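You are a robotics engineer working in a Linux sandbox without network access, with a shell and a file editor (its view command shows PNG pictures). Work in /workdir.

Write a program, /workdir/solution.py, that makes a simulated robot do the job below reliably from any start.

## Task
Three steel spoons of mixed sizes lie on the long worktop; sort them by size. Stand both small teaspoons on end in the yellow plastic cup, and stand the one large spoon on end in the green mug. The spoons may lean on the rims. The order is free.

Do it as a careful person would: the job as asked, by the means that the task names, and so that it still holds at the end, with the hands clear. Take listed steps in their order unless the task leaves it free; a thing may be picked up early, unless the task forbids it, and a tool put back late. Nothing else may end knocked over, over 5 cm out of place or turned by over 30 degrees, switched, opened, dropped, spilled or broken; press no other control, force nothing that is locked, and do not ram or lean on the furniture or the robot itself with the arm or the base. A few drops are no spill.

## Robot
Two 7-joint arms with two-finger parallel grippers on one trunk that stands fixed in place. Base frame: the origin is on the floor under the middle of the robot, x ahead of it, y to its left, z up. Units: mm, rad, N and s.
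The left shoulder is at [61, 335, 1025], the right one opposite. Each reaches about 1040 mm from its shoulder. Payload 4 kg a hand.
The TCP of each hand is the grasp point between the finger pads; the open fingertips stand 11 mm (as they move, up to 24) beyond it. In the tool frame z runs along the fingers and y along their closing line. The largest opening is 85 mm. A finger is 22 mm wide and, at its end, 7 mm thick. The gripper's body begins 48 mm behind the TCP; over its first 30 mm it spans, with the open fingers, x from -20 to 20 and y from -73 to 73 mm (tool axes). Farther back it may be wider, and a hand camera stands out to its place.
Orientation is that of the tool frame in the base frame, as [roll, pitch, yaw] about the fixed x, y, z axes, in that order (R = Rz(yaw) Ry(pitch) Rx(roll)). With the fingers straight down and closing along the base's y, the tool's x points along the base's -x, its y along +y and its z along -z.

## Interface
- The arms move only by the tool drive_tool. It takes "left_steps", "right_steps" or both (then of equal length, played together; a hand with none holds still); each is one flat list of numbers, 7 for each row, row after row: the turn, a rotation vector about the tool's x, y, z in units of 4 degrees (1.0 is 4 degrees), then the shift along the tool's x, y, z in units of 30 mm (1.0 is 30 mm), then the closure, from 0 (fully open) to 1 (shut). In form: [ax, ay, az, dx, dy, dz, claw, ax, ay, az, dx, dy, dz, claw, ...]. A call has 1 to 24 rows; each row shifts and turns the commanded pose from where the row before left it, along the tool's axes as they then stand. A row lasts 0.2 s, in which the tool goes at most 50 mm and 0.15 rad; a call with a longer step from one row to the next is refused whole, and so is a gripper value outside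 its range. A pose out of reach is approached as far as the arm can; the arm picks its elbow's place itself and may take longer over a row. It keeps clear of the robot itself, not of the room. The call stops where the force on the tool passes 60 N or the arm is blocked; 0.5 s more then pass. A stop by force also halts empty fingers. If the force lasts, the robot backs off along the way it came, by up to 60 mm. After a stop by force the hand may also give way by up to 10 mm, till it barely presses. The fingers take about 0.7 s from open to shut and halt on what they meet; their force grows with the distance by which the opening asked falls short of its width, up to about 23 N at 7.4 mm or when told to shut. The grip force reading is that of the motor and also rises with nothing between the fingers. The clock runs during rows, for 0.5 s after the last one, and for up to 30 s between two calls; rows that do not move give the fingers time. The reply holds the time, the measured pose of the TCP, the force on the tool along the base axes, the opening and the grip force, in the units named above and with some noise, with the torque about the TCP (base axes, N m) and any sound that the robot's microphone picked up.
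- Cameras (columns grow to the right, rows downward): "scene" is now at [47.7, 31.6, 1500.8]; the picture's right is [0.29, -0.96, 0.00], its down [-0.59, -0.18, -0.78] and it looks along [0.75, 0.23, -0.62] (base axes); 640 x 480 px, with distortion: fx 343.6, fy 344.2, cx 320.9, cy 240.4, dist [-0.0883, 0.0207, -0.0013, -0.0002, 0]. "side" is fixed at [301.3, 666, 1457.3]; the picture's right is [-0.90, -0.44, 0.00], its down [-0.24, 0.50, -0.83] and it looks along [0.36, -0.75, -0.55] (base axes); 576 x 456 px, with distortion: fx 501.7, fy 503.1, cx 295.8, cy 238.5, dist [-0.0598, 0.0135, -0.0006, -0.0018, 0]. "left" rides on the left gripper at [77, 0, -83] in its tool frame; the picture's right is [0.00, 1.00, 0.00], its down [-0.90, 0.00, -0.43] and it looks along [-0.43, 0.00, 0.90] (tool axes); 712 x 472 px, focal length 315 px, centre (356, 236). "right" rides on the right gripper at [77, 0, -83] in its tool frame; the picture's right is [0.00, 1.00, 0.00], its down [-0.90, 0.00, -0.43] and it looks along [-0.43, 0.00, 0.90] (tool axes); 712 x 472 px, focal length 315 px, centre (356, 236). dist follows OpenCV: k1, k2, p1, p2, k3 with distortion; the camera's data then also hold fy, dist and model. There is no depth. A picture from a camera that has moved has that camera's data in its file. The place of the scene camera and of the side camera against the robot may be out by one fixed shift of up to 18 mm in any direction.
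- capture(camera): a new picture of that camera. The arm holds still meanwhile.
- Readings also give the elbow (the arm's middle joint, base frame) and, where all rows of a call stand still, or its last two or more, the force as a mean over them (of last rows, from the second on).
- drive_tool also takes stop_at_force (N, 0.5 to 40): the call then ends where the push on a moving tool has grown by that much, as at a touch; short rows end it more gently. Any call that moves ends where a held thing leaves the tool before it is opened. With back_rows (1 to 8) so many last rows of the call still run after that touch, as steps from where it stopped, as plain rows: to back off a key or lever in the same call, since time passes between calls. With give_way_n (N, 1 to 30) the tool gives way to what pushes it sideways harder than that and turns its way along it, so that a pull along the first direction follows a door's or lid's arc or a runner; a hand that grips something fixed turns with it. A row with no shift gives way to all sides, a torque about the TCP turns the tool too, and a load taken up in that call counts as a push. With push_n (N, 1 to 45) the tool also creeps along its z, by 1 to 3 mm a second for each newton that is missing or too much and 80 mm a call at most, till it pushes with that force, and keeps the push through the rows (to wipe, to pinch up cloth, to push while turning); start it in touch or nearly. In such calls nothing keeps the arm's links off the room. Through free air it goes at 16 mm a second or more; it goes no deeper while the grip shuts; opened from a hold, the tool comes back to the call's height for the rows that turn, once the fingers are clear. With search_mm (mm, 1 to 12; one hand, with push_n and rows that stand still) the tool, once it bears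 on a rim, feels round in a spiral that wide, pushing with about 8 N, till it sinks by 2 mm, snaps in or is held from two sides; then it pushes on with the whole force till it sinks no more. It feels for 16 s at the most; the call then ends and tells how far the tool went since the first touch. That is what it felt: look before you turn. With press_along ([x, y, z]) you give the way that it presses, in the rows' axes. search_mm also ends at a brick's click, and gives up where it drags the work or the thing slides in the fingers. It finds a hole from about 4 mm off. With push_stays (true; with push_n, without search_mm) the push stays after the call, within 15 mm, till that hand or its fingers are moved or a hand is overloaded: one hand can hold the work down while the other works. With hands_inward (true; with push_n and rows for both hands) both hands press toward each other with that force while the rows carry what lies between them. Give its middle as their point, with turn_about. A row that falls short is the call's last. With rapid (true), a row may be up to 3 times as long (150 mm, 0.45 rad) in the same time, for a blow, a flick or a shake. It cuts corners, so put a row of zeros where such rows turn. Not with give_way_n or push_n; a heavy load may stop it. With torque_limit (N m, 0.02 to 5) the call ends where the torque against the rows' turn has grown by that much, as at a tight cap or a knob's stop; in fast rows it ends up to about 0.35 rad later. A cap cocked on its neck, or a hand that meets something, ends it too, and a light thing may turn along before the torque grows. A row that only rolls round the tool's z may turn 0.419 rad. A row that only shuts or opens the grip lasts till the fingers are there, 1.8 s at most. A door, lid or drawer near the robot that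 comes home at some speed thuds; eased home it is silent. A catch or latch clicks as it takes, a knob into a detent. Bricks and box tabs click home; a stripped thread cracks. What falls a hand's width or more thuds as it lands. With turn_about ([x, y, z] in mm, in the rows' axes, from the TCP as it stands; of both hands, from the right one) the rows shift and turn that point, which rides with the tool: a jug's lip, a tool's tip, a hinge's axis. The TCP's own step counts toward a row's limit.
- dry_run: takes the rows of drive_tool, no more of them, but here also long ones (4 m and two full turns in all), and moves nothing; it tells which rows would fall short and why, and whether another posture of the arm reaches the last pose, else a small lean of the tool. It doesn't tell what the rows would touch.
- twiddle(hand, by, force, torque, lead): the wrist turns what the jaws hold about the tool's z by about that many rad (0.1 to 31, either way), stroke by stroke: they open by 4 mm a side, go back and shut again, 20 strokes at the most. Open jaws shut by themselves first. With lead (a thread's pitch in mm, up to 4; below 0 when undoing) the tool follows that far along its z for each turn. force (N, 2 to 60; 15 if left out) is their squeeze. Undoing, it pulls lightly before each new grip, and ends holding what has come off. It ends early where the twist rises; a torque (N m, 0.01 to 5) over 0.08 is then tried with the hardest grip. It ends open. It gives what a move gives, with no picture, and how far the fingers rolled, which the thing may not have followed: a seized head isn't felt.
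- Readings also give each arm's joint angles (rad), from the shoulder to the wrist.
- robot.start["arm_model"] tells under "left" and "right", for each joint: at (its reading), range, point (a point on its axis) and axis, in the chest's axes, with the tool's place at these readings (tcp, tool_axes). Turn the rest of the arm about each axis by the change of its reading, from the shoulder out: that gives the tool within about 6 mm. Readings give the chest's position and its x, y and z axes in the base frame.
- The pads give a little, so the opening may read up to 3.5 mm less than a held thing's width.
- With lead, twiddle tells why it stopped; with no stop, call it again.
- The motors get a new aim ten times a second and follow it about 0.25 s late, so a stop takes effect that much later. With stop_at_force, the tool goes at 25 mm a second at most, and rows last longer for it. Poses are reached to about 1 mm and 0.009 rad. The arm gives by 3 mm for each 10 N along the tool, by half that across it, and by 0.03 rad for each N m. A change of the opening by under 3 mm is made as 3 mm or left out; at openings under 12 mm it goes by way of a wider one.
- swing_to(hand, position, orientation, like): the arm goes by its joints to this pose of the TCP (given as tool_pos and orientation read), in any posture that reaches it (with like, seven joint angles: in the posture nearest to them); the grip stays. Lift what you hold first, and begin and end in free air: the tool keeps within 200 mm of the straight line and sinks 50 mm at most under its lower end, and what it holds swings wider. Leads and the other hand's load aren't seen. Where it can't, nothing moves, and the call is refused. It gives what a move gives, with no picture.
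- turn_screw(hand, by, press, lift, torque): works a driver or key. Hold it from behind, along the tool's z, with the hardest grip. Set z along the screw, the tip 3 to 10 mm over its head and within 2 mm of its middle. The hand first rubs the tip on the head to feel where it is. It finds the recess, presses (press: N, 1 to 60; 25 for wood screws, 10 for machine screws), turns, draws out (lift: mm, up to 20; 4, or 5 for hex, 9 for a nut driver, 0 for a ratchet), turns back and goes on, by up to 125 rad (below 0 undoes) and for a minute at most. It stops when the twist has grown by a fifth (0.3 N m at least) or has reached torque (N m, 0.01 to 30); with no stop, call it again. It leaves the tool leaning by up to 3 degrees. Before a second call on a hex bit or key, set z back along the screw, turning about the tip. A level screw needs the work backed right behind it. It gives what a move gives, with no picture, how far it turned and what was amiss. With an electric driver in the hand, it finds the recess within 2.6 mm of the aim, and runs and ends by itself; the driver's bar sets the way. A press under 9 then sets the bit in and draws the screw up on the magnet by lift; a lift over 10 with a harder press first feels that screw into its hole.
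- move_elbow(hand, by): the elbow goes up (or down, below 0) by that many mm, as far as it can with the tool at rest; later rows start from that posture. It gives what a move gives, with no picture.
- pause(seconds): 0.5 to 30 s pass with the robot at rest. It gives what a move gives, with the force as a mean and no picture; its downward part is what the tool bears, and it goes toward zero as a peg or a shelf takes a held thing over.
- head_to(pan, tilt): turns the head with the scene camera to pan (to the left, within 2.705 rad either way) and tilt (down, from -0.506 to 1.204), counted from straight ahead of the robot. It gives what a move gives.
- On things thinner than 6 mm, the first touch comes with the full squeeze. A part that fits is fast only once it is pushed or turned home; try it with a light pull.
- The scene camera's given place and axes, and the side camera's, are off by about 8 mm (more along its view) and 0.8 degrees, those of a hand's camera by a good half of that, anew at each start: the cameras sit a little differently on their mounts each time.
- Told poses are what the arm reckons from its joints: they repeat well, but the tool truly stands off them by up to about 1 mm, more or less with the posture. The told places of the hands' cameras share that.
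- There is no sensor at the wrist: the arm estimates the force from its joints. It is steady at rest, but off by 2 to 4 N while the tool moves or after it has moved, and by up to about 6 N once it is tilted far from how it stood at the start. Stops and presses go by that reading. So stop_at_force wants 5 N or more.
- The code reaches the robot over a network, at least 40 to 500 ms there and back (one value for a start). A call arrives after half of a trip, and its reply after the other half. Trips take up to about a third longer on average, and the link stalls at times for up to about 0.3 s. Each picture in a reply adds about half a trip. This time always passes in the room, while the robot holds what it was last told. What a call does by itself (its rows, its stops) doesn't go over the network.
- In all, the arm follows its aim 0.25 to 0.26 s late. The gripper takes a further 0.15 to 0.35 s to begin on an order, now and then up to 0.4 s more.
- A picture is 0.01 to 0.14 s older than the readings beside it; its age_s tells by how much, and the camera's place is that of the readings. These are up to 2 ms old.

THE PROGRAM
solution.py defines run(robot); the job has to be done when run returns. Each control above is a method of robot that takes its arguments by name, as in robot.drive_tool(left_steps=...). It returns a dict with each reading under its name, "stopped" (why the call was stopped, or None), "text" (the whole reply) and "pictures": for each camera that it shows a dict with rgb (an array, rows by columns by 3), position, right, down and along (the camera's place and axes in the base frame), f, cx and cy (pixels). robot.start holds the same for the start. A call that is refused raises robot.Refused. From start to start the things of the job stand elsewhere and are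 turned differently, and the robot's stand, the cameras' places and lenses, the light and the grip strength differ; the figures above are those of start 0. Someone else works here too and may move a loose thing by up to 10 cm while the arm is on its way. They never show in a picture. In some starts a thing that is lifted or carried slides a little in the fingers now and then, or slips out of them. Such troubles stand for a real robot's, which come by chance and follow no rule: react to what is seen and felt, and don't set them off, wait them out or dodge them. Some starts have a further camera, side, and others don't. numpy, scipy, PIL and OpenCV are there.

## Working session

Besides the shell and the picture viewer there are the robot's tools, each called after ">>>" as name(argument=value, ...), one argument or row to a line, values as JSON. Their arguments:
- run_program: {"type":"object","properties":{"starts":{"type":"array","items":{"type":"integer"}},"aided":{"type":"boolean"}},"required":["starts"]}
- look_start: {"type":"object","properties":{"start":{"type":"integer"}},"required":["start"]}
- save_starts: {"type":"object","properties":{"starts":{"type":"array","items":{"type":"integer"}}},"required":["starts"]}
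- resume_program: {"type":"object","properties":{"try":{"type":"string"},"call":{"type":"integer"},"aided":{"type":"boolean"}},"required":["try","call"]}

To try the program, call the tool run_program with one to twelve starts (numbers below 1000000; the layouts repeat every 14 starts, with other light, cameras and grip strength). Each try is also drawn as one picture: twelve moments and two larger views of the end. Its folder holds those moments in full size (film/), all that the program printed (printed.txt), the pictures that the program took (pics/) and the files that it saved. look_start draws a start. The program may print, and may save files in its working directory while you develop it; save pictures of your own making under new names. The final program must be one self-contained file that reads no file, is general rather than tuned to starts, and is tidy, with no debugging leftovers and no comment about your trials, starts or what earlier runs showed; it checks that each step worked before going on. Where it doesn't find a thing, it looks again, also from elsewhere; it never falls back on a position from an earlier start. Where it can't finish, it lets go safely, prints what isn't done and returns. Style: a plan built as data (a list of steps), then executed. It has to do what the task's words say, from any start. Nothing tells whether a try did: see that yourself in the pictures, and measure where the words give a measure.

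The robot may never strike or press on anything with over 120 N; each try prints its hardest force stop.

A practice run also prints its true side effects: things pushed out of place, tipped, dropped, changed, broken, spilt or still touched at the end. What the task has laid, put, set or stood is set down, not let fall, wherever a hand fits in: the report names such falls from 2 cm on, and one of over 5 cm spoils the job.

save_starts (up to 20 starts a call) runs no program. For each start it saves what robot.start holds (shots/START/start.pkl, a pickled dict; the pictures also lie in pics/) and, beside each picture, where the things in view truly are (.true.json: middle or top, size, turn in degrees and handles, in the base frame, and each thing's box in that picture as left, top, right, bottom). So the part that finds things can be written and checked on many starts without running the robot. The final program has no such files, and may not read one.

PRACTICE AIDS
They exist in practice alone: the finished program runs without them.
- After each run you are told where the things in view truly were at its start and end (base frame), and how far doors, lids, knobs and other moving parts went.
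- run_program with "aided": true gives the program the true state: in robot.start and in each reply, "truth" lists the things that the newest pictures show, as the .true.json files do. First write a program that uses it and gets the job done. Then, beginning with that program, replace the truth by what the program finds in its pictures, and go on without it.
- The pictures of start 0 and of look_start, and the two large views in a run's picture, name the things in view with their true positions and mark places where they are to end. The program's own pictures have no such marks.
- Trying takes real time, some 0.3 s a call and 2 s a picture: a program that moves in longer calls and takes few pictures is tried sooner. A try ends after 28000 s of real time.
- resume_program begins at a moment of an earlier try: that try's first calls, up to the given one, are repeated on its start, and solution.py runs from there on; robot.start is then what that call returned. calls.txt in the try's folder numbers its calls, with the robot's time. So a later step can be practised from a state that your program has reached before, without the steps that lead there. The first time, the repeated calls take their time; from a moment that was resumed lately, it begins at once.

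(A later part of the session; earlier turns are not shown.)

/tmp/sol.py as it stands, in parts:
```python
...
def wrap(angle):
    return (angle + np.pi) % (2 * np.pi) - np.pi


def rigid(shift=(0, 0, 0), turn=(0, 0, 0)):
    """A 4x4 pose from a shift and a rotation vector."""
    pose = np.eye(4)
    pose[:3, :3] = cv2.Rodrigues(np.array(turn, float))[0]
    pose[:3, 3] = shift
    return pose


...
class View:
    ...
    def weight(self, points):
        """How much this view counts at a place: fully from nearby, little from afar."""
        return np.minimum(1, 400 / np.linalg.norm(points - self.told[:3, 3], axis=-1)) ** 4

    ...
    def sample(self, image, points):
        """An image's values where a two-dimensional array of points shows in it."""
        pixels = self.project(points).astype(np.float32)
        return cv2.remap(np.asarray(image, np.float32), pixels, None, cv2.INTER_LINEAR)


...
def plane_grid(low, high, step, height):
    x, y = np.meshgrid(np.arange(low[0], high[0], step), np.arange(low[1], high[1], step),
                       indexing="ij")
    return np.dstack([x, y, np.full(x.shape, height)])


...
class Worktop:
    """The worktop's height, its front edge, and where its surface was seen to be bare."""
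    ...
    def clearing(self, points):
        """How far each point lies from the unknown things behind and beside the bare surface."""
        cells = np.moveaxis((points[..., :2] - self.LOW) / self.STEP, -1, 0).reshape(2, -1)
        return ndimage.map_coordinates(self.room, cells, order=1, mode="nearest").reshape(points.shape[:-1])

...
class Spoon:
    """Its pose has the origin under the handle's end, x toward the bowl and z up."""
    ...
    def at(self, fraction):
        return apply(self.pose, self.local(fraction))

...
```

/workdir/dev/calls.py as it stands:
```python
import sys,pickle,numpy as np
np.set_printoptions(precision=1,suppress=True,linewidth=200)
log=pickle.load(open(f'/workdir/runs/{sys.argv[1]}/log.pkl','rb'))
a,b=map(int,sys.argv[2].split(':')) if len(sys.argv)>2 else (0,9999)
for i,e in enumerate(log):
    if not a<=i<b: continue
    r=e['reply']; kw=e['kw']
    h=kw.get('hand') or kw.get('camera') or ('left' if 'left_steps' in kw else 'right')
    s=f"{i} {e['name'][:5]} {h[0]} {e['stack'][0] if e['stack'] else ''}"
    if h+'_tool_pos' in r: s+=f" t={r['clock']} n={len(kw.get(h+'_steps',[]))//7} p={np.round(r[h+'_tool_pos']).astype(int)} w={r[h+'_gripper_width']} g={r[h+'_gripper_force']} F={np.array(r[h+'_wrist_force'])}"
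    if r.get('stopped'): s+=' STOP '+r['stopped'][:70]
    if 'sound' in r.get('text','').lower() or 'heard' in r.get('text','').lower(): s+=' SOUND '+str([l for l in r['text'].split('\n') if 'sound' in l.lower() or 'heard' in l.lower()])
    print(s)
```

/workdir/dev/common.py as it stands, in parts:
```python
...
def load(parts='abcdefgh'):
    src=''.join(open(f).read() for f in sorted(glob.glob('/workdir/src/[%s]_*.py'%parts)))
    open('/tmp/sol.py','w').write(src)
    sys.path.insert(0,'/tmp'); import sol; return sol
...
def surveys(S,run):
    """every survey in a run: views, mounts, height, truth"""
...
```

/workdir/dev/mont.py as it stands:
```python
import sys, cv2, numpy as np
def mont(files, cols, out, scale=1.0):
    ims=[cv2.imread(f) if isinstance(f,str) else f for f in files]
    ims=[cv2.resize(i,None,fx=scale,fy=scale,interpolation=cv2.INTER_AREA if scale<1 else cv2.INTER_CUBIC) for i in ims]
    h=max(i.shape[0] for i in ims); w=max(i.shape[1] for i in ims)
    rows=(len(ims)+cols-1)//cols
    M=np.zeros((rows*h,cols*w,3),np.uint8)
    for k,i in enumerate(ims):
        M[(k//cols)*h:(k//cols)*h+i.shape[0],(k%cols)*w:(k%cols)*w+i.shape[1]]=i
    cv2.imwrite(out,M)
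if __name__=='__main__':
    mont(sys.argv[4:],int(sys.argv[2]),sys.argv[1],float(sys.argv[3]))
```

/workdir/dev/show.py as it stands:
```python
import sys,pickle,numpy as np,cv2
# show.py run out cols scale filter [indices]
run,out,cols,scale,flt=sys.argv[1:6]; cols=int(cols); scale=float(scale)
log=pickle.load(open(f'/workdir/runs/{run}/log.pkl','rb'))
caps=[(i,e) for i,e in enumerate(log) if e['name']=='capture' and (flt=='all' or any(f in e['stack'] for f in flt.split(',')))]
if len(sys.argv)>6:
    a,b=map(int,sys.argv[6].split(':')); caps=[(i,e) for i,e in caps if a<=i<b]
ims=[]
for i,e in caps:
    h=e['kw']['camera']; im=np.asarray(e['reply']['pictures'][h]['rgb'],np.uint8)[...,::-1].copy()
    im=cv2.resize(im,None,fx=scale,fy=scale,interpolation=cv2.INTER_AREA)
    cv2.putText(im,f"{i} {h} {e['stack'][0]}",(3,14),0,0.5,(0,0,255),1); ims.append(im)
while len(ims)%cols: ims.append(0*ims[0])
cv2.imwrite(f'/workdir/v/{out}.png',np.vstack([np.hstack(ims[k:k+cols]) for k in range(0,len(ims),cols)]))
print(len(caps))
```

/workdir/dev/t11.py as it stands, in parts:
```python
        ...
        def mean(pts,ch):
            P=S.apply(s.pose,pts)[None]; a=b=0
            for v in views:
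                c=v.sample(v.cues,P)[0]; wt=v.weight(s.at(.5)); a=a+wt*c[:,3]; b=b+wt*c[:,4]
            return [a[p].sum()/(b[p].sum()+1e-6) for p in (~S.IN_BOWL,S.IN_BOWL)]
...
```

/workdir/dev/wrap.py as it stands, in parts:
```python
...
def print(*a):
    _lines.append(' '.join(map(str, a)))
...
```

>>> run_program(
  starts=[14,15,17,19,22,24,26,27],
  aided=true,
)

```text
start 14: the program ran to its end; ended at 285 s after 108 calls; force stops 0; side effects: none; picture: runs/011_start14/film.png
truly, at the start (base frame, mm): teaspoon middle [731.0, 241.0, 797.0], turned -124.0 degrees; plastic cup middle [834.0, 88.0, 840.0], turned -143.0 degrees; spoon middle [720.0, 20.0, 799.0], turned -90.0 degrees; mug middle [949.0, -107.0, 837.0], turned -82.0 degrees; teaspoon middle [650.0, -63.0, 797.0], turned -99.0 degrees
truly, at the end (base frame, mm): teaspoon middle [845.0, 89.0, 857.0], turned 169.0 degrees; plastic cup middle [834.0, 88.0, 840.0], turned -143.0 degrees; spoon middle [720.0, 20.0, 799.0], turned -90.0 degrees; mug middle [949.0, -107.0, 837.0], turned -82.0 degrees; teaspoon middle [851.0, 82.0, 859.0], turned 161.0 degrees
truly, parts that move: top drawer slides from 0 (shut) to 400 (open) mm: 0 at the start, 0 to 0 on the way, 0 at the end; filter cupboard door turns from 0 (shut) to 88 (open) degrees: 0 at the start, 0 to 0 on the way, 0 at the end; kitchen scale tare button slides from 0 (shut) to 2 (open) mm: -0 at the start, -0 to -0 on the way, -0 at the end; middle drawer slides from 0 (shut) to 400 (open) mm: 0 at the start, 0 to 0 on the way, 0 at the end
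Not done: 0 of 1 large spoon(s) in the green mug. 0 retries

start 15: the program ran to its end; ended at 582 s after 190 calls; force stops 0; side effects: none; picture: runs/011_start15/film.png
truly, at the start (base frame, mm): teaspoon middle [703.0, 197.0, 797.0], turned 149.0 degrees; plastic cup middle [842.0, 53.0, 840.0], turned -168.0 degrees; spoon middle [752.0, -24.0, 799.0], turned -98.0 degrees; mug middle [902.0, -170.0, 837.0], turned -142.0 degrees; teaspoon middle [691.0, -363.0, 797.0], turned 42.0 degrees
truly, at the end (base frame, mm): teaspoon middle [703.0, 197.0, 797.0], turned 149.0 degrees; plastic cup middle [842.0, 53.0, 840.0], turned -168.0 degrees; spoon middle [895.0, -56.0, 799.0], turned -146.0 degrees; mug middle [902.0, -170.0, 837.0], turned -142.0 degrees; teaspoon middle [986.0, 23.0, 797.0], turned -174.0 degrees
truly, parts that move: corner cupboard door turns from 0 (shut) to 80 (open) degrees: 0 at the start, 0 to 0 on the way, 0 at the end; kitchen scale tare button slides from 0 (shut) to 2 (open) mm: -0 at the start, -0 to -0 on the way, -0 at the end; top drawer slides from 0 (shut) to 400 (open) mm: 0 at the start, 0 to 0 on the way, 0 at the end; filter cupboard door turns from 0 (shut) to 88 (open) degrees: 0 at the start, 0 to 0 on the way, 0 at the end
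Not done: 1 of 2 teaspoon(s) in the yellow cup. | Not done: 0 of 1 large spoon(s) in the green mug. 3 retries

start 17: the program ran to its end; ended at 718 s after 242 calls; force stops 0; side effects: none; picture: runs/011_start17/film.png
truly, at the start (base frame, mm): teaspoon middle [737.0, 180.0, 797.0], turned -16.0 degrees; plastic cup middle [885.0, 14.0, 840.0], turned -6.0 degrees; spoon middle [767.0, -127.0, 799.0], turned 52.0 degrees; mug middle [978.0, -160.0, 837.0], turned -156.0 degrees; teaspoon middle [711.0, -323.0, 797.0], turned -49.0 degrees
truly, at the end (base frame, mm): teaspoon middle [985.0, 40.0, 798.0], turned 147.0 degrees; plastic cup middle [885.0, 14.0, 840.0], turned -6.0 degrees; spoon middle [1010.0, -101.0, 799.0], turned -169.0 degrees; mug middle [978.0, -160.0, 837.0], turned -156.0 degrees; teaspoon middle [937.0, -35.0, 797.0], turned -131.0 degrees
truly, parts that move: filter cupboard door turns from 0 (shut) to 88 (open) degrees: 0 at the start, 0 to 0 on the way, 0 at the end; top drawer slides from 0 (shut) to 400 (open) mm: 0 at the start, 0 to 0 on the way, 0 at the end; kitchen scale tare button slides from 0 (shut) to 2 (open) mm: -0 at the start, -0 to -0 on the way, -0 at the end; kettle lid turns from 0 (shut) to 82 (open) degrees: -0 at the start, -0 to -0 on the way, -0 at the end; kettle switch turns from 0 (shut) to 14 (open) degrees: 0 at the start, 0 to 0 on the way, 0 at the end
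Not done: 0 of 2 teaspoon(s) in the yellow cup. | Not done: 0 of 1 large spoon(s) in the green mug. 3 retries

start 19: the program ran to its end; ended at 845 s after 300 calls; force stops 0; side effects: none; picture: runs/011_start19/film.png
truly, at the start (base frame, mm): teaspoon middle [773.0, 146.0, 797.0], turned 126.0 degrees; plastic cup middle [941.0, -42.0, 840.0], turned -172.0 degrees; spoon middle [755.0, -92.0, 799.0], turned 77.0 degrees; mug middle [881.0, -210.0, 837.0], turned -96.0 degrees; teaspoon middle [756.0, -420.0, 797.0], turned -95.0 degrees
truly, at the end (base frame, mm): teaspoon middle [1000.0, -39.0, 797.0], turned 139.0 degrees; plastic cup middle [940.0, -44.0, 840.0], turned -172.0 degrees; spoon middle [910.0, -190.0, 873.0], turned -170.0 degrees; mug middle [881.0, -210.0, 837.0], turned -96.0 degrees; teaspoon middle [962.0, 66.0, 797.0], turned -153.0 degrees
truly, parts that move: corner cupboard door turns from 0 (shut) to 80 (open) degrees: 0 at the start, 0 to 0 on the way, 0 at the end; filter cupboard door turns from 0 (shut) to 88 (open) degrees: 0 at the start, 0 to 0 on the way, 0 at the end; kitchen scale tare button slides from 0 (shut) to 2 (open) mm: -0 at the start, -0 to -0 on the way, -0 at the end; top drawer slides from 0 (shut) to 400 (open) mm: 0 at the start, 0 to 0 on the way, 0 at the end; kettle lid turns from 0 (shut) to 82 (open) degrees: -0 at the start, -0 to -0 on the way, -0 at the end; kettle switch turns from 0 (shut) to 14 (open) degrees: 0 at the start, 0 to 0 on the way, 0 at the end; middle drawer slides from 0 (shut) to 400 (open) mm: 0 at the start, 0 to 0 on the way, 0 at the end
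Not done: 0 of 2 teaspoon(s) in the yellow cup. 3 retries

start 22: the program ran to its end; ended at 636 s after 235 calls; force stops 0; side effects: none; picture: runs/011_start22/film.png
truly, at the start (base frame, mm): teaspoon middle [696.0, 367.0, 797.0], turned -99.0 degrees; plastic cup middle [807.0, 49.0, 840.0], turned -4.0 degrees; spoon middle [730.0, -101.0, 799.0], turned -81.0 degrees; mug middle [880.0, -240.0, 837.0], turned 179.0 degrees; teaspoon middle [716.0, -311.0, 797.0], turned 157.0 degrees
truly, at the end (base frame, mm): teaspoon middle [825.0, 40.0, 860.0], turned 152.0 degrees; plastic cup middle [807.0, 49.0, 840.0], turned -4.0 degrees; spoon middle [925.0, -240.0, 872.0], turned 180.0 degrees; mug middle [880.0, -240.0, 837.0], turned 179.0 degrees; teaspoon middle [822.0, 59.0, 859.0], turned -161.0 degrees
truly, parts that move: top drawer slides from 0 (shut) to 400 (open) mm: 0 at the start, 0 to 0 on the way, 0 at the end; middle drawer slides from 0 (shut) to 400 (open) mm: 0 at the start, 0 to 0 on the way, 0 at the end; kitchen scale tare button slides from 0 (shut) to 2 (open) mm: -0 at the start, -0 to -0 on the way, -0 at the end; filter cupboard door turns from 0 (shut) to 88 (open) degrees: 0 at the start, 0 to 0 on the way, 0 at the end; kettle switch turns from 0 (shut) to 14 (open) degrees: 0 at the start, 0 to 0 on the way, 0 at the end; corner cupboard door turns from 0 (shut) to 80 (open) degrees: 0 at the start, 0 to 0 on the way, 0 at the end; kettle lid turns from 0 (shut) to 82 (open) degrees: -0 at the start, -0 to -0 on the way, -0 at the end
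 2 retries

start 24: the program ran to its end; ended at 520 s after 160 calls; force stops 0; side effects: teaspoon is still touched; picture: runs/011_start24/film.png
truly, at the start (base frame, mm): teaspoon middle [731.0, 289.0, 797.0], turned 176.0 degrees; plastic cup middle [813.0, 129.0, 840.0], turned -114.0 degrees; spoon middle [720.0, 70.0, 799.0], turned -90.0 degrees; mug middle [921.0, -10.0, 837.0], turned 74.0 degrees; teaspoon middle [640.0, -32.0, 797.0], turned -88.0 degrees
truly, at the end (base frame, mm): teaspoon middle [596.0, 319.0, 1078.0], turned 146.0 degrees; plastic cup middle [813.0, 129.0, 840.0], turned -114.0 degrees; spoon middle [720.0, 70.0, 799.0], turned -90.0 degrees; mug middle [921.0, -10.0, 837.0], turned 74.0 degrees; teaspoon middle [687.0, 9.0, 797.0], turned -94.0 degrees
truly, parts that move: filter cupboard door turns from 0 (shut) to 88 (open) degrees: 0 at the start, 0 to 0 on the way, 0 at the end; top drawer slides from 0 (shut) to 400 (open) mm: 0 at the start, 0 to 0 on the way, 0 at the end; middle drawer slides from 0 (shut) to 400 (open) mm: 0 at the start, 0 to 0 on the way, 0 at the end; kitchen scale tare button slides from 0 (shut) to 2 (open) mm: -0 at the start, -0 to -0 on the way, -0 at the end; kettle lid turns from 0 (shut) to 82 (open) degrees: -0 at the start, -0 to -0 on the way, -0 at the end; kettle switch turns from 0 (shut) to 14 (open) degrees: 0 at the start, 0 to 0 on the way, 0 at the end
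Not done: 0 of 2 teaspoon(s) in the yellow cup. | Not done: 0 of 1 large spoon(s) in the green mug. 2 retries

start 26: the program ran to its end; ended at 853 s after 296 calls; force stops 0; side effects: none; picture: runs/011_start26/film.png
truly, at the start (base frame, mm): teaspoon middle [707.0, 356.0, 797.0], turned 153.0 degrees; plastic cup middle [892.0, 99.0, 840.0], turned 158.0 degrees; spoon middle [695.0, 78.0, 799.0], turned -29.0 degrees; mug middle [817.0, -58.0, 837.0], turned -93.0 degrees; teaspoon middle [718.0, -240.0, 797.0], turned 166.0 degrees
truly, at the end (base frame, mm): teaspoon middle [909.0, 93.0, 859.0], turned 166.0 degrees; plastic cup middle [892.0, 99.0, 840.0], turned 158.0 degrees; spoon middle [841.0, -52.0, 873.0], turned 152.0 degrees; mug middle [817.0, -58.0, 837.0], turned -93.0 degrees; teaspoon middle [983.0, 14.0, 798.0], turned -129.0 degrees
truly, parts that move: filter cupboard door turns from 0 (shut) to 88 (open) degrees: 0 at the start, 0 to 0 on the way, 0 at the end; kettle switch turns from 0 (shut) to 14 (open) degrees: 0 at the start, 0 to 0 on the way, 0 at the end; kitchen scale tare button slides from 0 (shut) to 2 (open) mm: -0 at the start, -0 to -0 on the way, -0 at the end; top drawer slides from 0 (shut) to 400 (open) mm: 0 at the start, 0 to 0 on the way, 0 at the end; kettle lid turns from 0 (shut) to 82 (open) degrees: -0 at the start, -0 to -0 on the way, -0 at the end; middle drawer slides from 0 (shut) to 400 (open) mm: 0 at the start, 0 to 0 on the way, 0 at the end
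Not done: 1 of 2 teaspoon(s) in the yellow cup. 3 retries

start 27: the program ran to its end; ended at 868 s after 331 calls; force stops 0; side effects: none; picture: runs/011_start27/film.png
truly, at the start (base frame, mm): teaspoon middle [750.0, 375.0, 797.0], turned -131.0 degrees; plastic cup middle [839.0, 39.0, 840.0], turned -70.0 degrees; spoon middle [742.0, 43.0, 799.0], turned 97.0 degrees; mug middle [853.0, -182.0, 837.0], turned -142.0 degrees; teaspoon middle [697.0, -410.0, 797.0], turned -38.0 degrees
truly, at the end (base frame, mm): teaspoon middle [857.0, 30.0, 860.0], turned 164.0 degrees; plastic cup middle [839.0, 39.0, 840.0], turned -70.0 degrees; spoon middle [893.0, -166.0, 873.0], turned -164.0 degrees; mug middle [853.0, -182.0, 837.0], turned -142.0 degrees; teaspoon middle [985.0, 17.0, 797.0], turned -175.0 degrees
truly, parts that move: corner cupboard door turns from 0 (shut) to 80 (open) degrees: 0 at the start, 0 to 0 on the way, 0 at the end; kitchen scale tare button slides from 0 (shut) to 2 (open) mm: -0 at the start, -0 to -0 on the way, -0 at the end; top drawer slides from 0 (shut) to 400 (open) mm: 0 at the start, 0 to 0 on the way, 0 at the end; kettle lid turns from 0 (shut) to 82 (open) degrees: -0 at the start, -0 to -0 on the way, -0 at the end; kettle switch turns from 0 (shut) to 14 (open) degrees: 0 at the start, 0 to 0 on the way, 0 at the end; middle drawer slides from 0 (shut) to 400 (open) mm: 0 at the start, 0 to 0 on the way, 0 at the end
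Not done: 1 of 2 teaspoon(s) in the yellow cup. 3 retries
```

```bash
cd /workdir && cat > dev/t19.py <<'EOF'
from common import *
S=load()
np.set_printoptions(precision=0,suppress=True)
for run in sorted(sum([glob.glob(f'/workdir/runs/{a}_start*') for a in sys.argv[1:]],[])):
  try: log=pickle.load(open(f'{run}/log.pkl','rb'))
  except Exception: continue
  held=None; known={}
  for i,e in enumerate(log):
    r=e['reply']
    if e.get('held') is not None: held=e['held']; hand=e['hand']; lying=e['lying']
    if 'left the tool' in (r.get('stopped') or '') and held is not None:
        h='left' if 'left_steps' in e['kw'] else 'right'
        pose=S.rigid(r[h+'_tool_pos'],S.Rotation.from_euler('xyz',r[h+'_orientation']).as_rotvec())
        sp=S.Spoon(held[0],pose@held[1]); ax=sp.at(0.)-sp.at(1.)
        truth={}
        for c in log[i:i+32]:
            for t in c['reply'].get('truth',[]):
                if 'spoon' in t['name'] and (t['size'][0]<150)==(held[0]=='teaspoon'): truth[tuple(np.round(t['centre']))]=t
        old=[S.Spoon(k,p).at(0.5) for k,p in lying]
        out=[(np.array(t['centre']),round(t['yaw'])) for t in truth.values() if t['centre'][2]<805 and min(np.linalg.norm(o[:2]-t['centre'][:2]) for o in old)>6]
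        az=np.arctan2(ax[1],ax[0])
        rel=[(np.round((c-sp.at(1.))[:2]@np.array([[np.cos(az),-np.sin(az)],[np.sin(az),np.cos(az)]])),round(np.degrees(S.wrap(np.radians(y)-az-np.pi)))) for c,y in out]
        print(run.split('/')[-1],i,'inj' if 'inj' in r['stopped'] else 'REAL',held[0][:3],'tip',sp.at(1.)-[0,0,790],'elev',round(np.degrees(np.arcsin(ax[2]/np.linalg.norm(ax)))),'az',round(np.degrees(az)),'->',[c for c,y in out],rel)
EOF
cd dev; python3 t19.py 009 010 011; grep -v LOCATE ../runs/011_start24/debug.txt | tail -22;  grep -v LOCATE ../runs/011_start15/debug.txt | grep -E 'SURV|INJ|FELL|PLAN'
```

```text
009_start2 35 REAL tea tip [825.  92.  18.] elev 3 az 72 -> [array([827., 193., 797.])] [(array([96., 30.]), 5)]
009_start2 163 REAL lar tip [789.  13.  17.] elev 14 az 46 -> [array([857.,  82., 799.]), array([856.,  82., 799.])] [(array([97., -1.]), 9), (array([96., -0.]), 9)]
010_start7 65 REAL tea tip [789. 146.  21.] elev 67 az 7 -> [array([831., 162., 797.])] [(array([43., 10.]), 12)]
010_start7 168 REAL tea tip [685. -88.  19.] elev 8 az -56 -> [array([ 753., -145.,  797.])] [(array([85., 24.]), 17)]
010_start7 202 REAL tea tip [ 786. -223.    2.] elev 8 az 120 -> [array([ 763., -134.,  797.])] [(array([ 89., -25.]), -165)]
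011_start15 36 inj tea tip [877.  10.  22.] elev 73 az 26 -> [array([986.,  23., 797.])] [(array([104., -37.]), -20)]
011_start15 91 REAL lar tip [ 780. -177.   20.] elev 38 az 61 -> [array([ 835., -106.,  799.])] [(array([ 89., -14.]), 7)]
011_start15 145 inj lar tip [ 868. -111.   20.] elev 69 az 13 -> [array([895., -56., 799.])] [(array([39., 48.]), 21)]
011_start17 35 inj tea tip [898. -83.  43.] elev 67 az 49 -> [array([937., -35., 797.])] [(array([62.,  2.]), 0)]
011_start17 74 inj tea tip [863.  64. 101.] elev 73 az -20 -> [array([985.,  40., 798.])] [(array([123.,  19.]), -13)]
011_start17 140 inj lar tip [ 940. -111.   20.] elev 69 az 12 -> [array([1010., -101.,  799.])] [(array([70., -4.]), -1)]
011_start19 35 inj tea tip [812. -77.  18.] elev 50 az 52 -> [array([827., -50., 797.])] [(array([30.,  5.]), 17)]
011_start19 89 inj tea tip [892.   5.  42.] elev 73 az 18 -> [array([962.,  66., 797.])] [(array([86., 36.]), 9)]
011_start19 173 inj tea tip [899.  12. 100.] elev 73 az -24 -> [array([1000.,  -39.,  797.])] [(array([113.,  -5.]), -17)]
011_start22 107 inj tea tip [773. -96.  20.] elev 61 az -4 -> [array([ 888., -109.,  797.])] [(array([116.,  -5.]), 20)]
011_start26 83 inj tea tip [872. -35.  46.] elev 73 az 28 -> [array([983.,  14., 798.])] [(array([121.,  -8.]), 23)]
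011_start26 194 inj lar tip [815. -40.  70.] elev 69 az -27 -> [] []
011_start27 38 inj tea tip [850.   9. 119.] elev 73 az 26 -> [array([985.,  17., 797.])] [(array([125., -52.]), -21)]
SURVEY [('lar', 719, 68, 0.96), ('tea', 731, 288, 0.96), ('tea', 639, -34, 0.83)]
PLAN teaspoon left [639. -34. 801.] True [20. -0.]
AIM 70 1.05 [-0.6 -0.6  0. ]
WAY deliveries 24 -15.0 [851.  88. 914.]
AIM 18 0.07 [-5.1  2.   0. ]
Trying again with a teaspoon: the spoon is not where it was.
SURVEY [('tea', 731, 288, 0.96), ('tea', 687, 8, 0.7), ('lar', 720, 67, 0.69)]
PLAN teaspoon left [731. 288. 801.] False [-9.  0.]
AIM 70 1.04 [-0.6  0.   0. ]
WAY shifts 11 0.0 [729. 495. 826.]
AIM 18 1.03 [0.6 0.3 0. ]
PINCH 6.4
Trying again with a teaspoon: the fingers closed on nothing.
SURVEY [('lar', 720, 67, 0.69), ('tea', 687, 8, 0.68)]
SURVEY [('lar', 720, 68, 0.7), ('tea', 687, 8, 0.69)]
SURVEY [('lar', 720, 67, 0.68), ('tea', 687, 8, 0.67)]
SURVEY [('lar', 720, 68, 0.71), ('tea', 687, 8, 0.69)]
Not done: 0 of 2 teaspoon(s) in the yellow cup.
Not done: 0 of 1 large spoon(s) in the green mug.
SURVEY [('tea', 691, -361, 0.97), ('lar', 752, -24, 0.96), ('tea', 702, 198, 0.88)]
PLAN teaspoon right [ 691. -361.  801.] True [20. -0.]
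INJECTED carry [797.2 -93.1 833.5] [885.  14. 915.]
FELL IN? 0.4
SURVEY [('lar', 751, -24, 0.98), ('tea', 703, 197, 0.85)]
PLAN large spoon right [751. -24. 805.] False [-18.   0.]
PLAN large spoon right [ 731. -183.  805.] True [20. -0.]
SURVEY [('lar', 834, -106, 0.86), ('tea', 703, 197, 0.85)]
PLAN large spoon right [ 834. -106.  805.] False [-9. 16.]
PLAN large spoon right [ 739. -203.  805.] True [20. -0.]
INJECTED carry [ 761.1 -296.2  812.7] [ 891. -105.  924.]
SURVEY [('tea', 703, 197, 0.86), ('lar', 893, -56, 0.73)]
SURVEY [('tea', 703, 197, 0.84), ('lar', 893, -56, 0.74)]
```

```bash
cd /workdir/dev && python3 calls.py 011_start24 | grep -B3 -A8 -E ' (pinch|grip|feel)' | grep -v -E 'tour|travel' | sed -n 1,40p | cut -c1-150; python3 - <<'EOF'
import pickle,glob,numpy as np
for run in sorted(glob.glob('/workdir/runs/01[01]_start*')):
    log=pickle.load(open(run+'/log.pkl','rb')); o=[]
    for i,e in enumerate(log):
        if e['stack'][:1]==['pinch'] and e['name']=='drive_tool':
            h='left' if 'left_steps' in e['kw'] else 'right'
            if e['kw'][h+'_steps'][-1]==1: o.append((e['reply'][h+'_gripper_force'],round(e['reply']['clock']-log[i-1]['reply']['clock'],1)))
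    print(run[-11:],o)
EOF
python3 show.py 011_start24 a 2 0.9 survey 58:66
```

```text
56 dry_r l choose_way
57 drive l aim t=202.3 n=3 p=[723 289 834] w=24.0 g=0.0 F=[-0.6 -0.3  1.9]
58 captu l look
59 drive l pinch t=204.5 n=3 p=[723 290 820] w=24.0 g=0.1 F=[ 0.5 -0.1  0.2]
60 drive l pinch t=206.9 n=8 p=[724 289 816] w=24.0 g=0.0 F=[-0.7  0.1  3.8]
61 drive l pinch t=213.0 n=2 p=[724 290 816] w=6.4 g=5.0 F=[0.2 0.4 5. ]
62 drive l withdraw t=217.3 n=17 p=[ 651  294 1038] w=6.4 g=4.6 F=[ 1.  -0.4 -1.3]
/010_start1 [(34.1, 2.0), (31.4, 1.9), (34.0, 1.7), (32.9, 1.4), (34.0, 1.3)]
010_start10 [(29.0, 1.6), (27.4, 1.6), (29.0, 1.8), (28.0, 1.4), (28.7, 1.4)]
010_start11 [(20.4, 1.4), (19.8, 1.6), (21.4, 1.5), (20.9, 1.6)]
010_start12 [(36.3, 1.9), (38.9, 2.0), (36.7, 1.7), (38.8, 1.9), (39.2, 2.3)]
010_start13 [(24.9, 1.8), (22.9, 1.8), (24.3, 1.7), (24.4, 1.8), (24.8, 1.7)]
/010_start3 [(39.0, 2.0), (37.7, 1.5), (38.9, 2.0)]
/010_start4 [(19.9, 1.6), (19.7, 1.8), (18.3, 2.0), (19.8, 2.2)]
/010_start5 [(25.8, 1.8), (24.7, 2.1), (26.3, 2.3), (26.1, 1.5)]
/010_start6 [(8.9, 6.0), (41.3, 1.8), (39.3, 1.8), (40.6, 1.8), (40.7, 1.9)]
/010_start7 [(24.3, 2.0), (22.2, 1.6), (23.3, 1.8), (23.0, 1.6), (23.5, 1.4), (22.1, 1.3), (22.5, 2.0), (24.0, 1.6), (24.0, 2.0)]
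/010_start8 [(38.9, 1.4), (37.6, 1.6), (38.3, 2.0), (38.2, 1.6), (38.6, 2.0)]
/010_start9 [(34.6, 2.1), (32.8, 1.8), (35.1, 1.9), (33.9, 2.0)]
011_start14 [(24.2, 1.5), (22.5, 1.6), (23.6, 1.9)]
011_start15 [(25.5, 1.6), (25.3, 1.4), (25.9, 1.4), (25.0, 1.6), (25.5, 1.6)]
011_start17 [(25.3, 1.7), (24.8, 1.5), (25.0, 1.9)]
011_start19 [(36.0, 1.9), (34.4, 1.8), (36.2, 1.4), (34.0, 1.9), (36.1, 1.4), (35.6, 1.7)]
011_start22 [(37.3, 1.7), (34.8, 1.7), (38.1, 2.1), (35.9, 1.7), (37.6, 1.8), (36.8, 1.7), (37.7, 1.5)]
011_start24 [(5.0, 6.1)]
011_start26 [(26.0, 1.9), (27.8, 1.7), (25.8, 1.5), (27.8, 1.6), (26.9, 1.6)]
011_start27 [(19.4, 1.6), (18.1, 2.0), (19.3, 1.4), (20.0, 1.6), (19.1, 2.0)]
1
```

View /workdir/v/a.png

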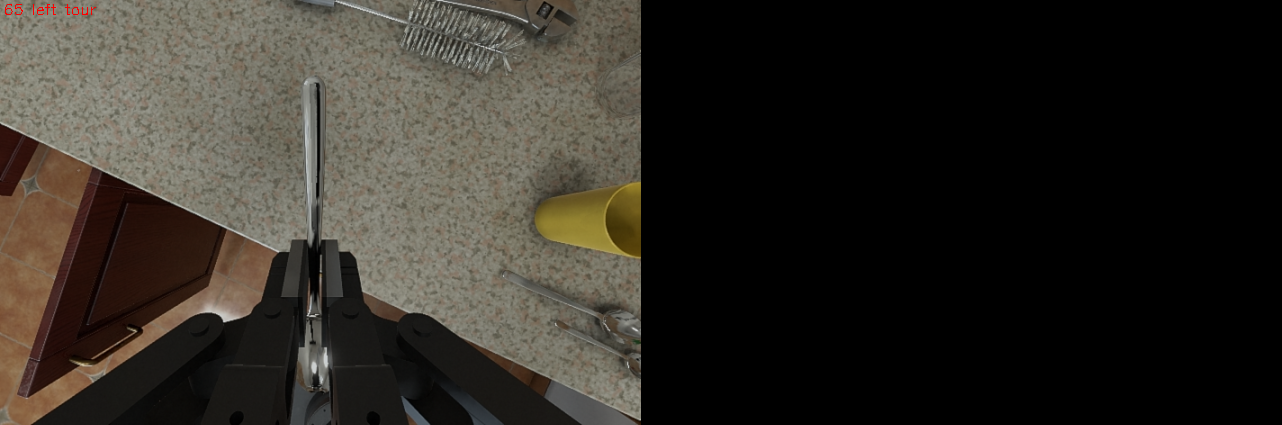

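```bash
cd /workdir/dev && python3 - <<'EOF'
import pickle,glob,numpy as np
log=pickle.load(open('/workdir/runs/011_start24/log.pkl','rb'))
for i in (60,61): print(log[i]['reply']['text'][:700].split('right_tool_pos')[0]); print(np.round(log[i]['kw']['left_steps'][-14:],3)); print('--')
log=pickle.load(open('/workdir/runs/010_start6/log.pkl','rb'))
for i,e in enumerate(log):
    if e['stack'][:1]==['pinch'] : print(i,e['reply']['left_gripper_force'],e['reply']['left_gripper_width'],e['reply']['left_wrist_force'],e['reply']['text'][:100].replace('\n',' '))
    if i>45: break
EOF
python3 calls.py 010_start6 28:38 | cut -c1-120
```

```text
clock: 206.9
left_tool_pos: [723.9, 288.8, 815.5]
left_orientation: [3.141, -0.161, -0.07]
left_wrist_force: [-0.7, 0.1, 3.8]
left_wrist_torque: [-0.16, 0.12, -0.29]
left_gripper_width: 24.0
left_gripper_force: 0.0
left_joint angles: [0.07, 0.942, 0.021, 1.131, -0.024, 0.908, 0.026]
left_elbow: [399.9, 311.9, 1272.1]

[ 0.003 -0.003 -0.004 -0.002  0.002  0.031  0.718  0.003 -0.003 -0.004
 -0.002  0.002  0.031  0.718]
--
clock: 213.0
left_tool_pos: [724.4, 290.2, 815.5]
left_orientation: [3.141, -0.159, -0.07]
left_wrist_force: [0.2, 0.4, 5.0]
left_mean force: [-0.01, 0.32, 4.78]
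left_wrist_torque: [0.13, -0.11, -0.24]
left_gripper_width: 6.4
left_gripper_force: 5.0
left_joint angles: [0.066, 0.942, 0.021, 1.126, -0.024, 0.915, 0.028]
left_elbow: [399.9, 313.0, 1272.0]

[ 0.  0.  0. -0. -0.  0.  1.  0.  0.  0. -0. -0.  0.  1.]
--
29 0.0 24.1 [1.3, -0.3, 0.5] clock: 118.5 left_tool_pos: [774.6, 292.6, 820.2] left_orientation: [3.138, -0.162, 0.3] left_wrist_
30 0.0 24.1 [-0.2, 0.5, 5.5] clock: 120.9 left_tool_pos: [775.2, 291.9, 815.2] left_orientation: [-3.142, -0.155, 0.307] left_wri
31 8.9 6.4 [0.4, -0.4, 4.1] clock: 126.9 left_tool_pos: [776.1, 292.1, 815.7] left_orientation: [3.14, -0.159, 0.307] left_wrist
28 captu l look
29 drive l pinch t=118.5 n=3 p=[775 293 820] w=24.1 g=0.0 F=[ 1.3 -0.3  0.5]
30 drive l pinch t=120.9 n=8 p=[775 292 815] w=24.1 g=0.0 F=[-0.2  0.5  5.5]
31 drive l pinch t=126.9 n=2 p=[776 292 816] w=6.4 g=8.9 F=[ 0.4 -0.4  4.1]
32 drive l take_along t=128.3 n=3 p=[775 292 822] w=6.4 g=8.8 F=[ 0.5 -0.6  0.1]
33 drive l take_along t=131.2 n=10 p=[743 327 826] w=6.4 g=8.7 F=[ 1.4 -0.7 -0.4]
34 drive l lay t=133.6 n=8 p=[744 328 816] w=6.4 g=8.6 F=[ 0.5 -1.2  2.1]
35 drive l lay t=135.2 n=2 p=[744 327 815] w=24.1 g=0.1 F=[-0.3 -0.9  3.2]
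36 drive l aim t=136.8 n=4 p=[726 328 884] w=24.1 g=0.0 F=[ 0.5 -1.2 -1.4]
37 captu l look
```

```bash
cd /workdir/dev && for k in 17 19 26 27; do echo == $k; grep -E 'SURV|INJ|FELL|Try' ../runs/011_start$k/debug.txt | cut -c1-130 | uniq | head -12; done; cat > t20.py <<'EOF'
from common import *
S=load()
ims=[]
for run,pts in [('011_start17',[(985,40),(1010,-101),(937,-35)]),('011_start19',[(1000,-39),(962,66)]),('011_start26',[(983,14)]),('011_start27',[(985,17)]),('011_start15',[(986,23)])]:
    views=surveys(S,run)[-1][0]
    for p in pts:
        g=S.plane_grid((p[0]-110,p[1]-110),(p[0]+110,p[1]+110),0.65,797)
        vs=sorted(views,key=lambda v:np.linalg.norm(v.told[:3,3]-[*p,797])+1e4*(v.sample(v.open_sight,g).mean()<0.9))
        a=[vs[0]]+[v for v in vs if v.hand!=vs[0].hand][:1]
        ims+=[np.uint8(v.sample(v.rgb,g))[::-1,::-1,::-1] for v in a]
cv2.imwrite('/workdir/v/a.png',np.vstack([np.hstack(ims[k:k+4]) for k in range(0,len(ims),4)]))
EOF
python3 t20.py
```

```text
== 17
SURVEY [('lar', 769, -125, 0.87), ('tea', 712, -324, 0.82), ('tea', 738, 180, 0.8)]
INJECTED carry [ 754.7 -379.3  804.4] [905. -61. 934.]
Trying again with a teaspoon: the spoon slipped out.
SURVEY [('lar', 769, -125, 0.87), ('tea', 738, 180, 0.79), ('tea', 937, -35, 0.71)]
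INJECTED hover [862.7  65.4 834.6] [870.  62. 994.]
Trying again with a teaspoon: the spoon slipped out.
FELL IN? 0.2
SURVEY [('lar', 769, -126, 0.86), ('tea', 937, -35, 0.69)]
SURVEY [('lar', 769, -125, 0.86), ('tea', 937, -35, 0.65)]
INJECTED carry [ 859.8 -103.3  822.1] [ 961. -106.  921.]
Trying again with a large spoon: the spoon slipped out.
SURVEY [('lar', 1010, -100, 0.7), ('tea', 937, -35, 0.65)]
== 19
SURVEY [('lar', 755, -91, 0.85), ('tea', 756, -422, 0.81), ('tea', 773, 147, 0.75)]
INJECTED carry [ 748.5 -492.3  804.8] [835. -30. 899.]
Trying again with a teaspoon: the spoon slipped out.
SURVEY [('tea', 827, -51, 0.84), ('lar', 755, -90, 0.81), ('tea', 773, 147, 0.79)]
INJECTED carry [ 731.5 -361.8  804.1] [900.   8. 937.]
Trying again with a teaspoon: the spoon slipped out.
SURVEY [('lar', 755, -90, 0.85), ('tea', 773, 147, 0.77)]
SURVEY [('lar', 755, -90, 0.88), ('tea', 773, 147, 0.78), ('tea', 961, 67, 0.61)]
INJECTED hover [899.1  12.3 835.8] [906.   9. 994.]
Trying again with a teaspoon: the spoon slipped out.
SURVEY [('lar', 756, -90, 0.85)]
SURVEY [('lar', 755, -91, 0.88), ('tea', 962, 67, 0.56)]
== 26
SURVEY [('lar', 694, 77, 0.77), ('tea', 716, -239, 0.77), ('tea', 707, 354, 0.71)]
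Trying again with a teaspoon: the spoon is not where it was.
SURVEY [('tea', 785, -248, 0.82), ('lar', 694, 77, 0.77), ('tea', 707, 354, 0.71)]
INJECTED carry [879.1 -42.  834.6] [882. -30. 940.]
Trying again with a teaspoon: the spoon slipped out.
SURVEY [('lar', 694, 77, 0.77), ('tea', 707, 354, 0.71), ('tea', 977, 14, 0.63)]
SURVEY [('lar', 694, 77, 0.77), ('tea', 707, 354, 0.73)]
INJECTED lower [812.4 -39.6 910.3] [836. -51. 973.]
Trying again with a large spoon: the spoon slipped out.
FELL IN? 0.33
SURVEY [('tea', 977, 13, 0.62)]
SURVEY []
== 27
SURVEY [('tea', 749, 374, 1.0), ('lar', 742, 44, 0.97), ('tea', 699, -412, 0.73)]
INJECTED hover [864.  -17.4 809.9] [ 856.   12. 1013.]
Trying again with a teaspoon: the spoon slipped out.
FELL IN? 0.13
SURVEY [('tea', 750, 374, 0.99), ('lar', 742, 43, 0.99), ('tea', 987, 16, 0.6)]
SURVEY [('lar', 742, 43, 1.02), ('tea', 750, 373, 0.98)]
Trying again with a teaspoon: the spoon is not where it was.
SURVEY [('lar', 742, 43, 0.99), ('tea', 667, 274, 0.95), ('tea', 986, 16, 0.57)]
SURVEY [('lar', 742, 43, 1.02), ('tea', 667, 273, 0.97)]
Trying again with a large spoon: no new spoon shows in the green mug.
SURVEY [('tea', 987, 17, 0.57)]
SURVEY []
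```

View /workdir/v/a.png

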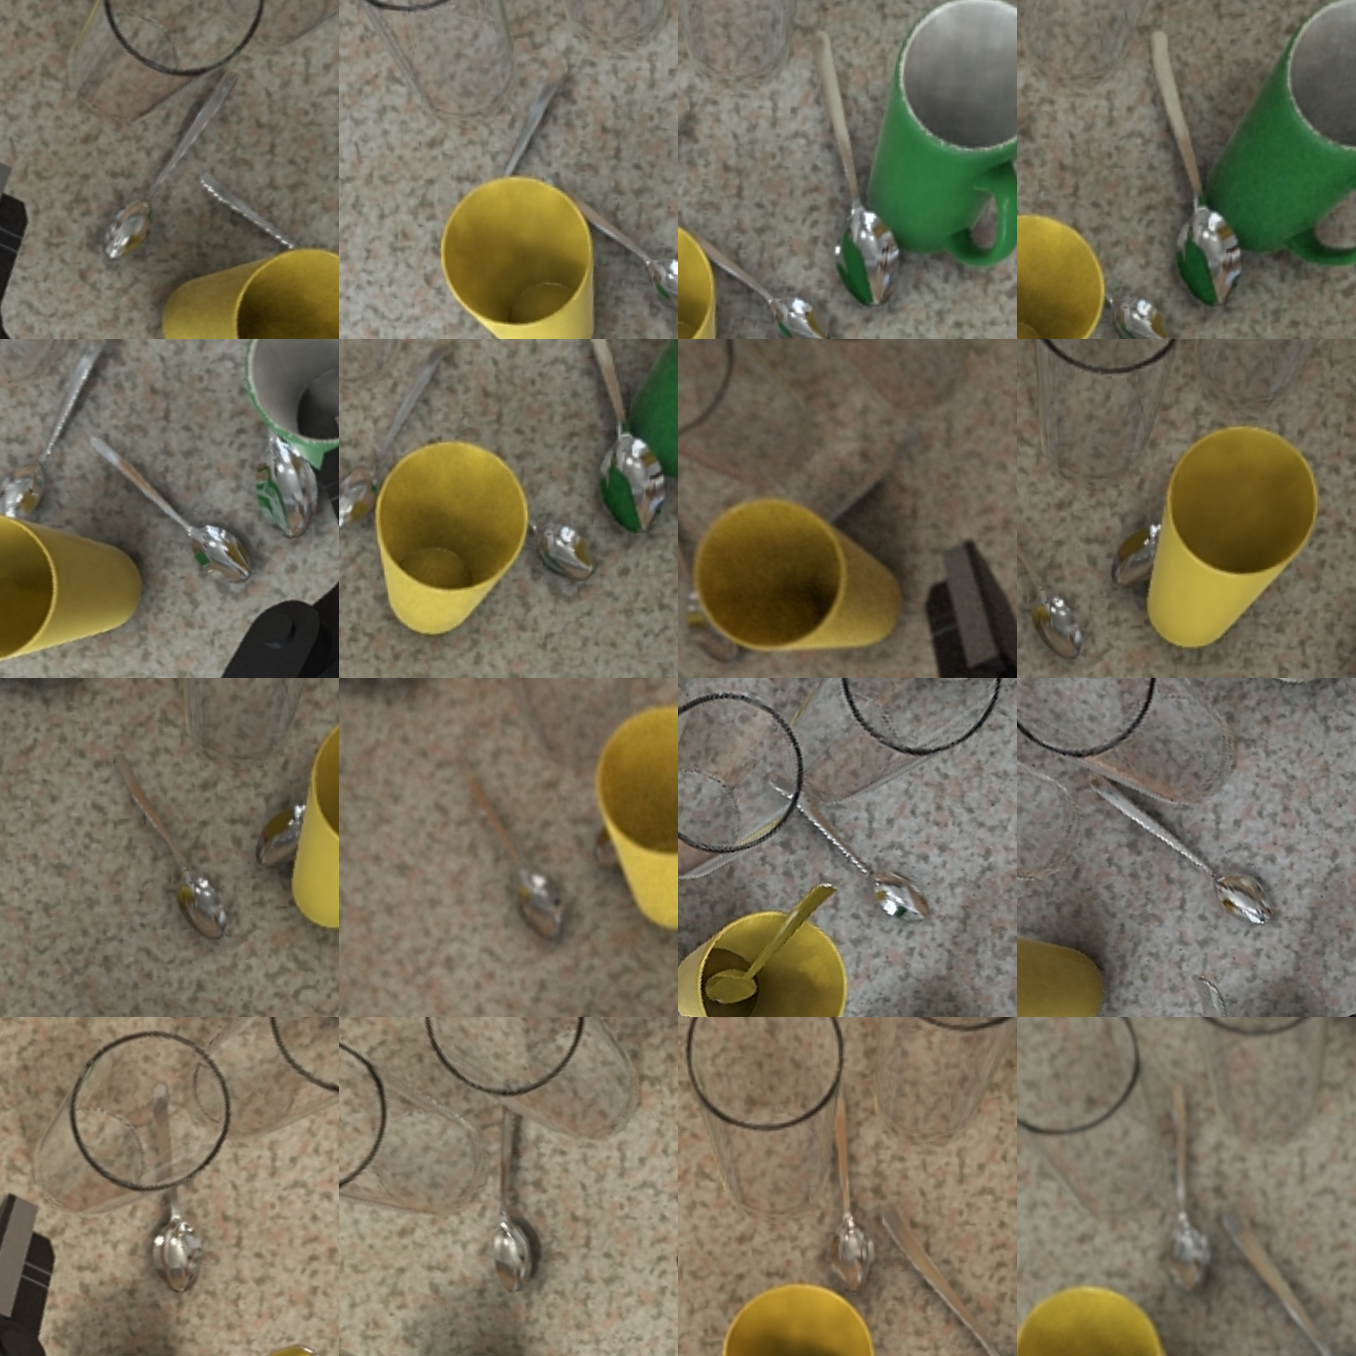

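```bash
cd /workdir/dev && cat > t21.py <<'EOF'
from common import *
S=load()
ims=[]
for run in ['011_start17','011_start19','011_start26','011_start27','010_start10','010_start4']:
    views,mounts,z,truth=surveys(S,run)[0]
    w=S.Worktop(views,z)
    g=S.plane_grid((600,-450),(1250,450),1.3,z)
    st=np.array([v.sample(v.rgb,g) for v in views]); ok=np.array([v.sample(v.open_sight,g)>0.99 for v in views])
    wt=np.array([v.weight(g) for v in views])*ok+1e-9
    im=np.uint8(np.clip((st*wt[...,None]).sum(0)/wt.sum(0)[...,None]*1.3,0,255))[...,::-1].copy()
    for lev,col in ((1,(0,0,255)),(40,(255,0,0))):
        cv2.drawContours(im,cv2.findContours(np.uint8(w.clearing(g)>lev),cv2.RETR_LIST,cv2.CHAIN_APPROX_NONE)[0],-1,col,1)
    im[int((1000-600)/1.3),::6]=0
    ims.append(im[::-1,::-1])
cv2.imwrite('/workdir/v/a.png',np.vstack([np.hstack(ims[k:k+2]) for k in range(0,len(ims),2)]))
EOF
python3 t21.py
```

```text
(no output)
```

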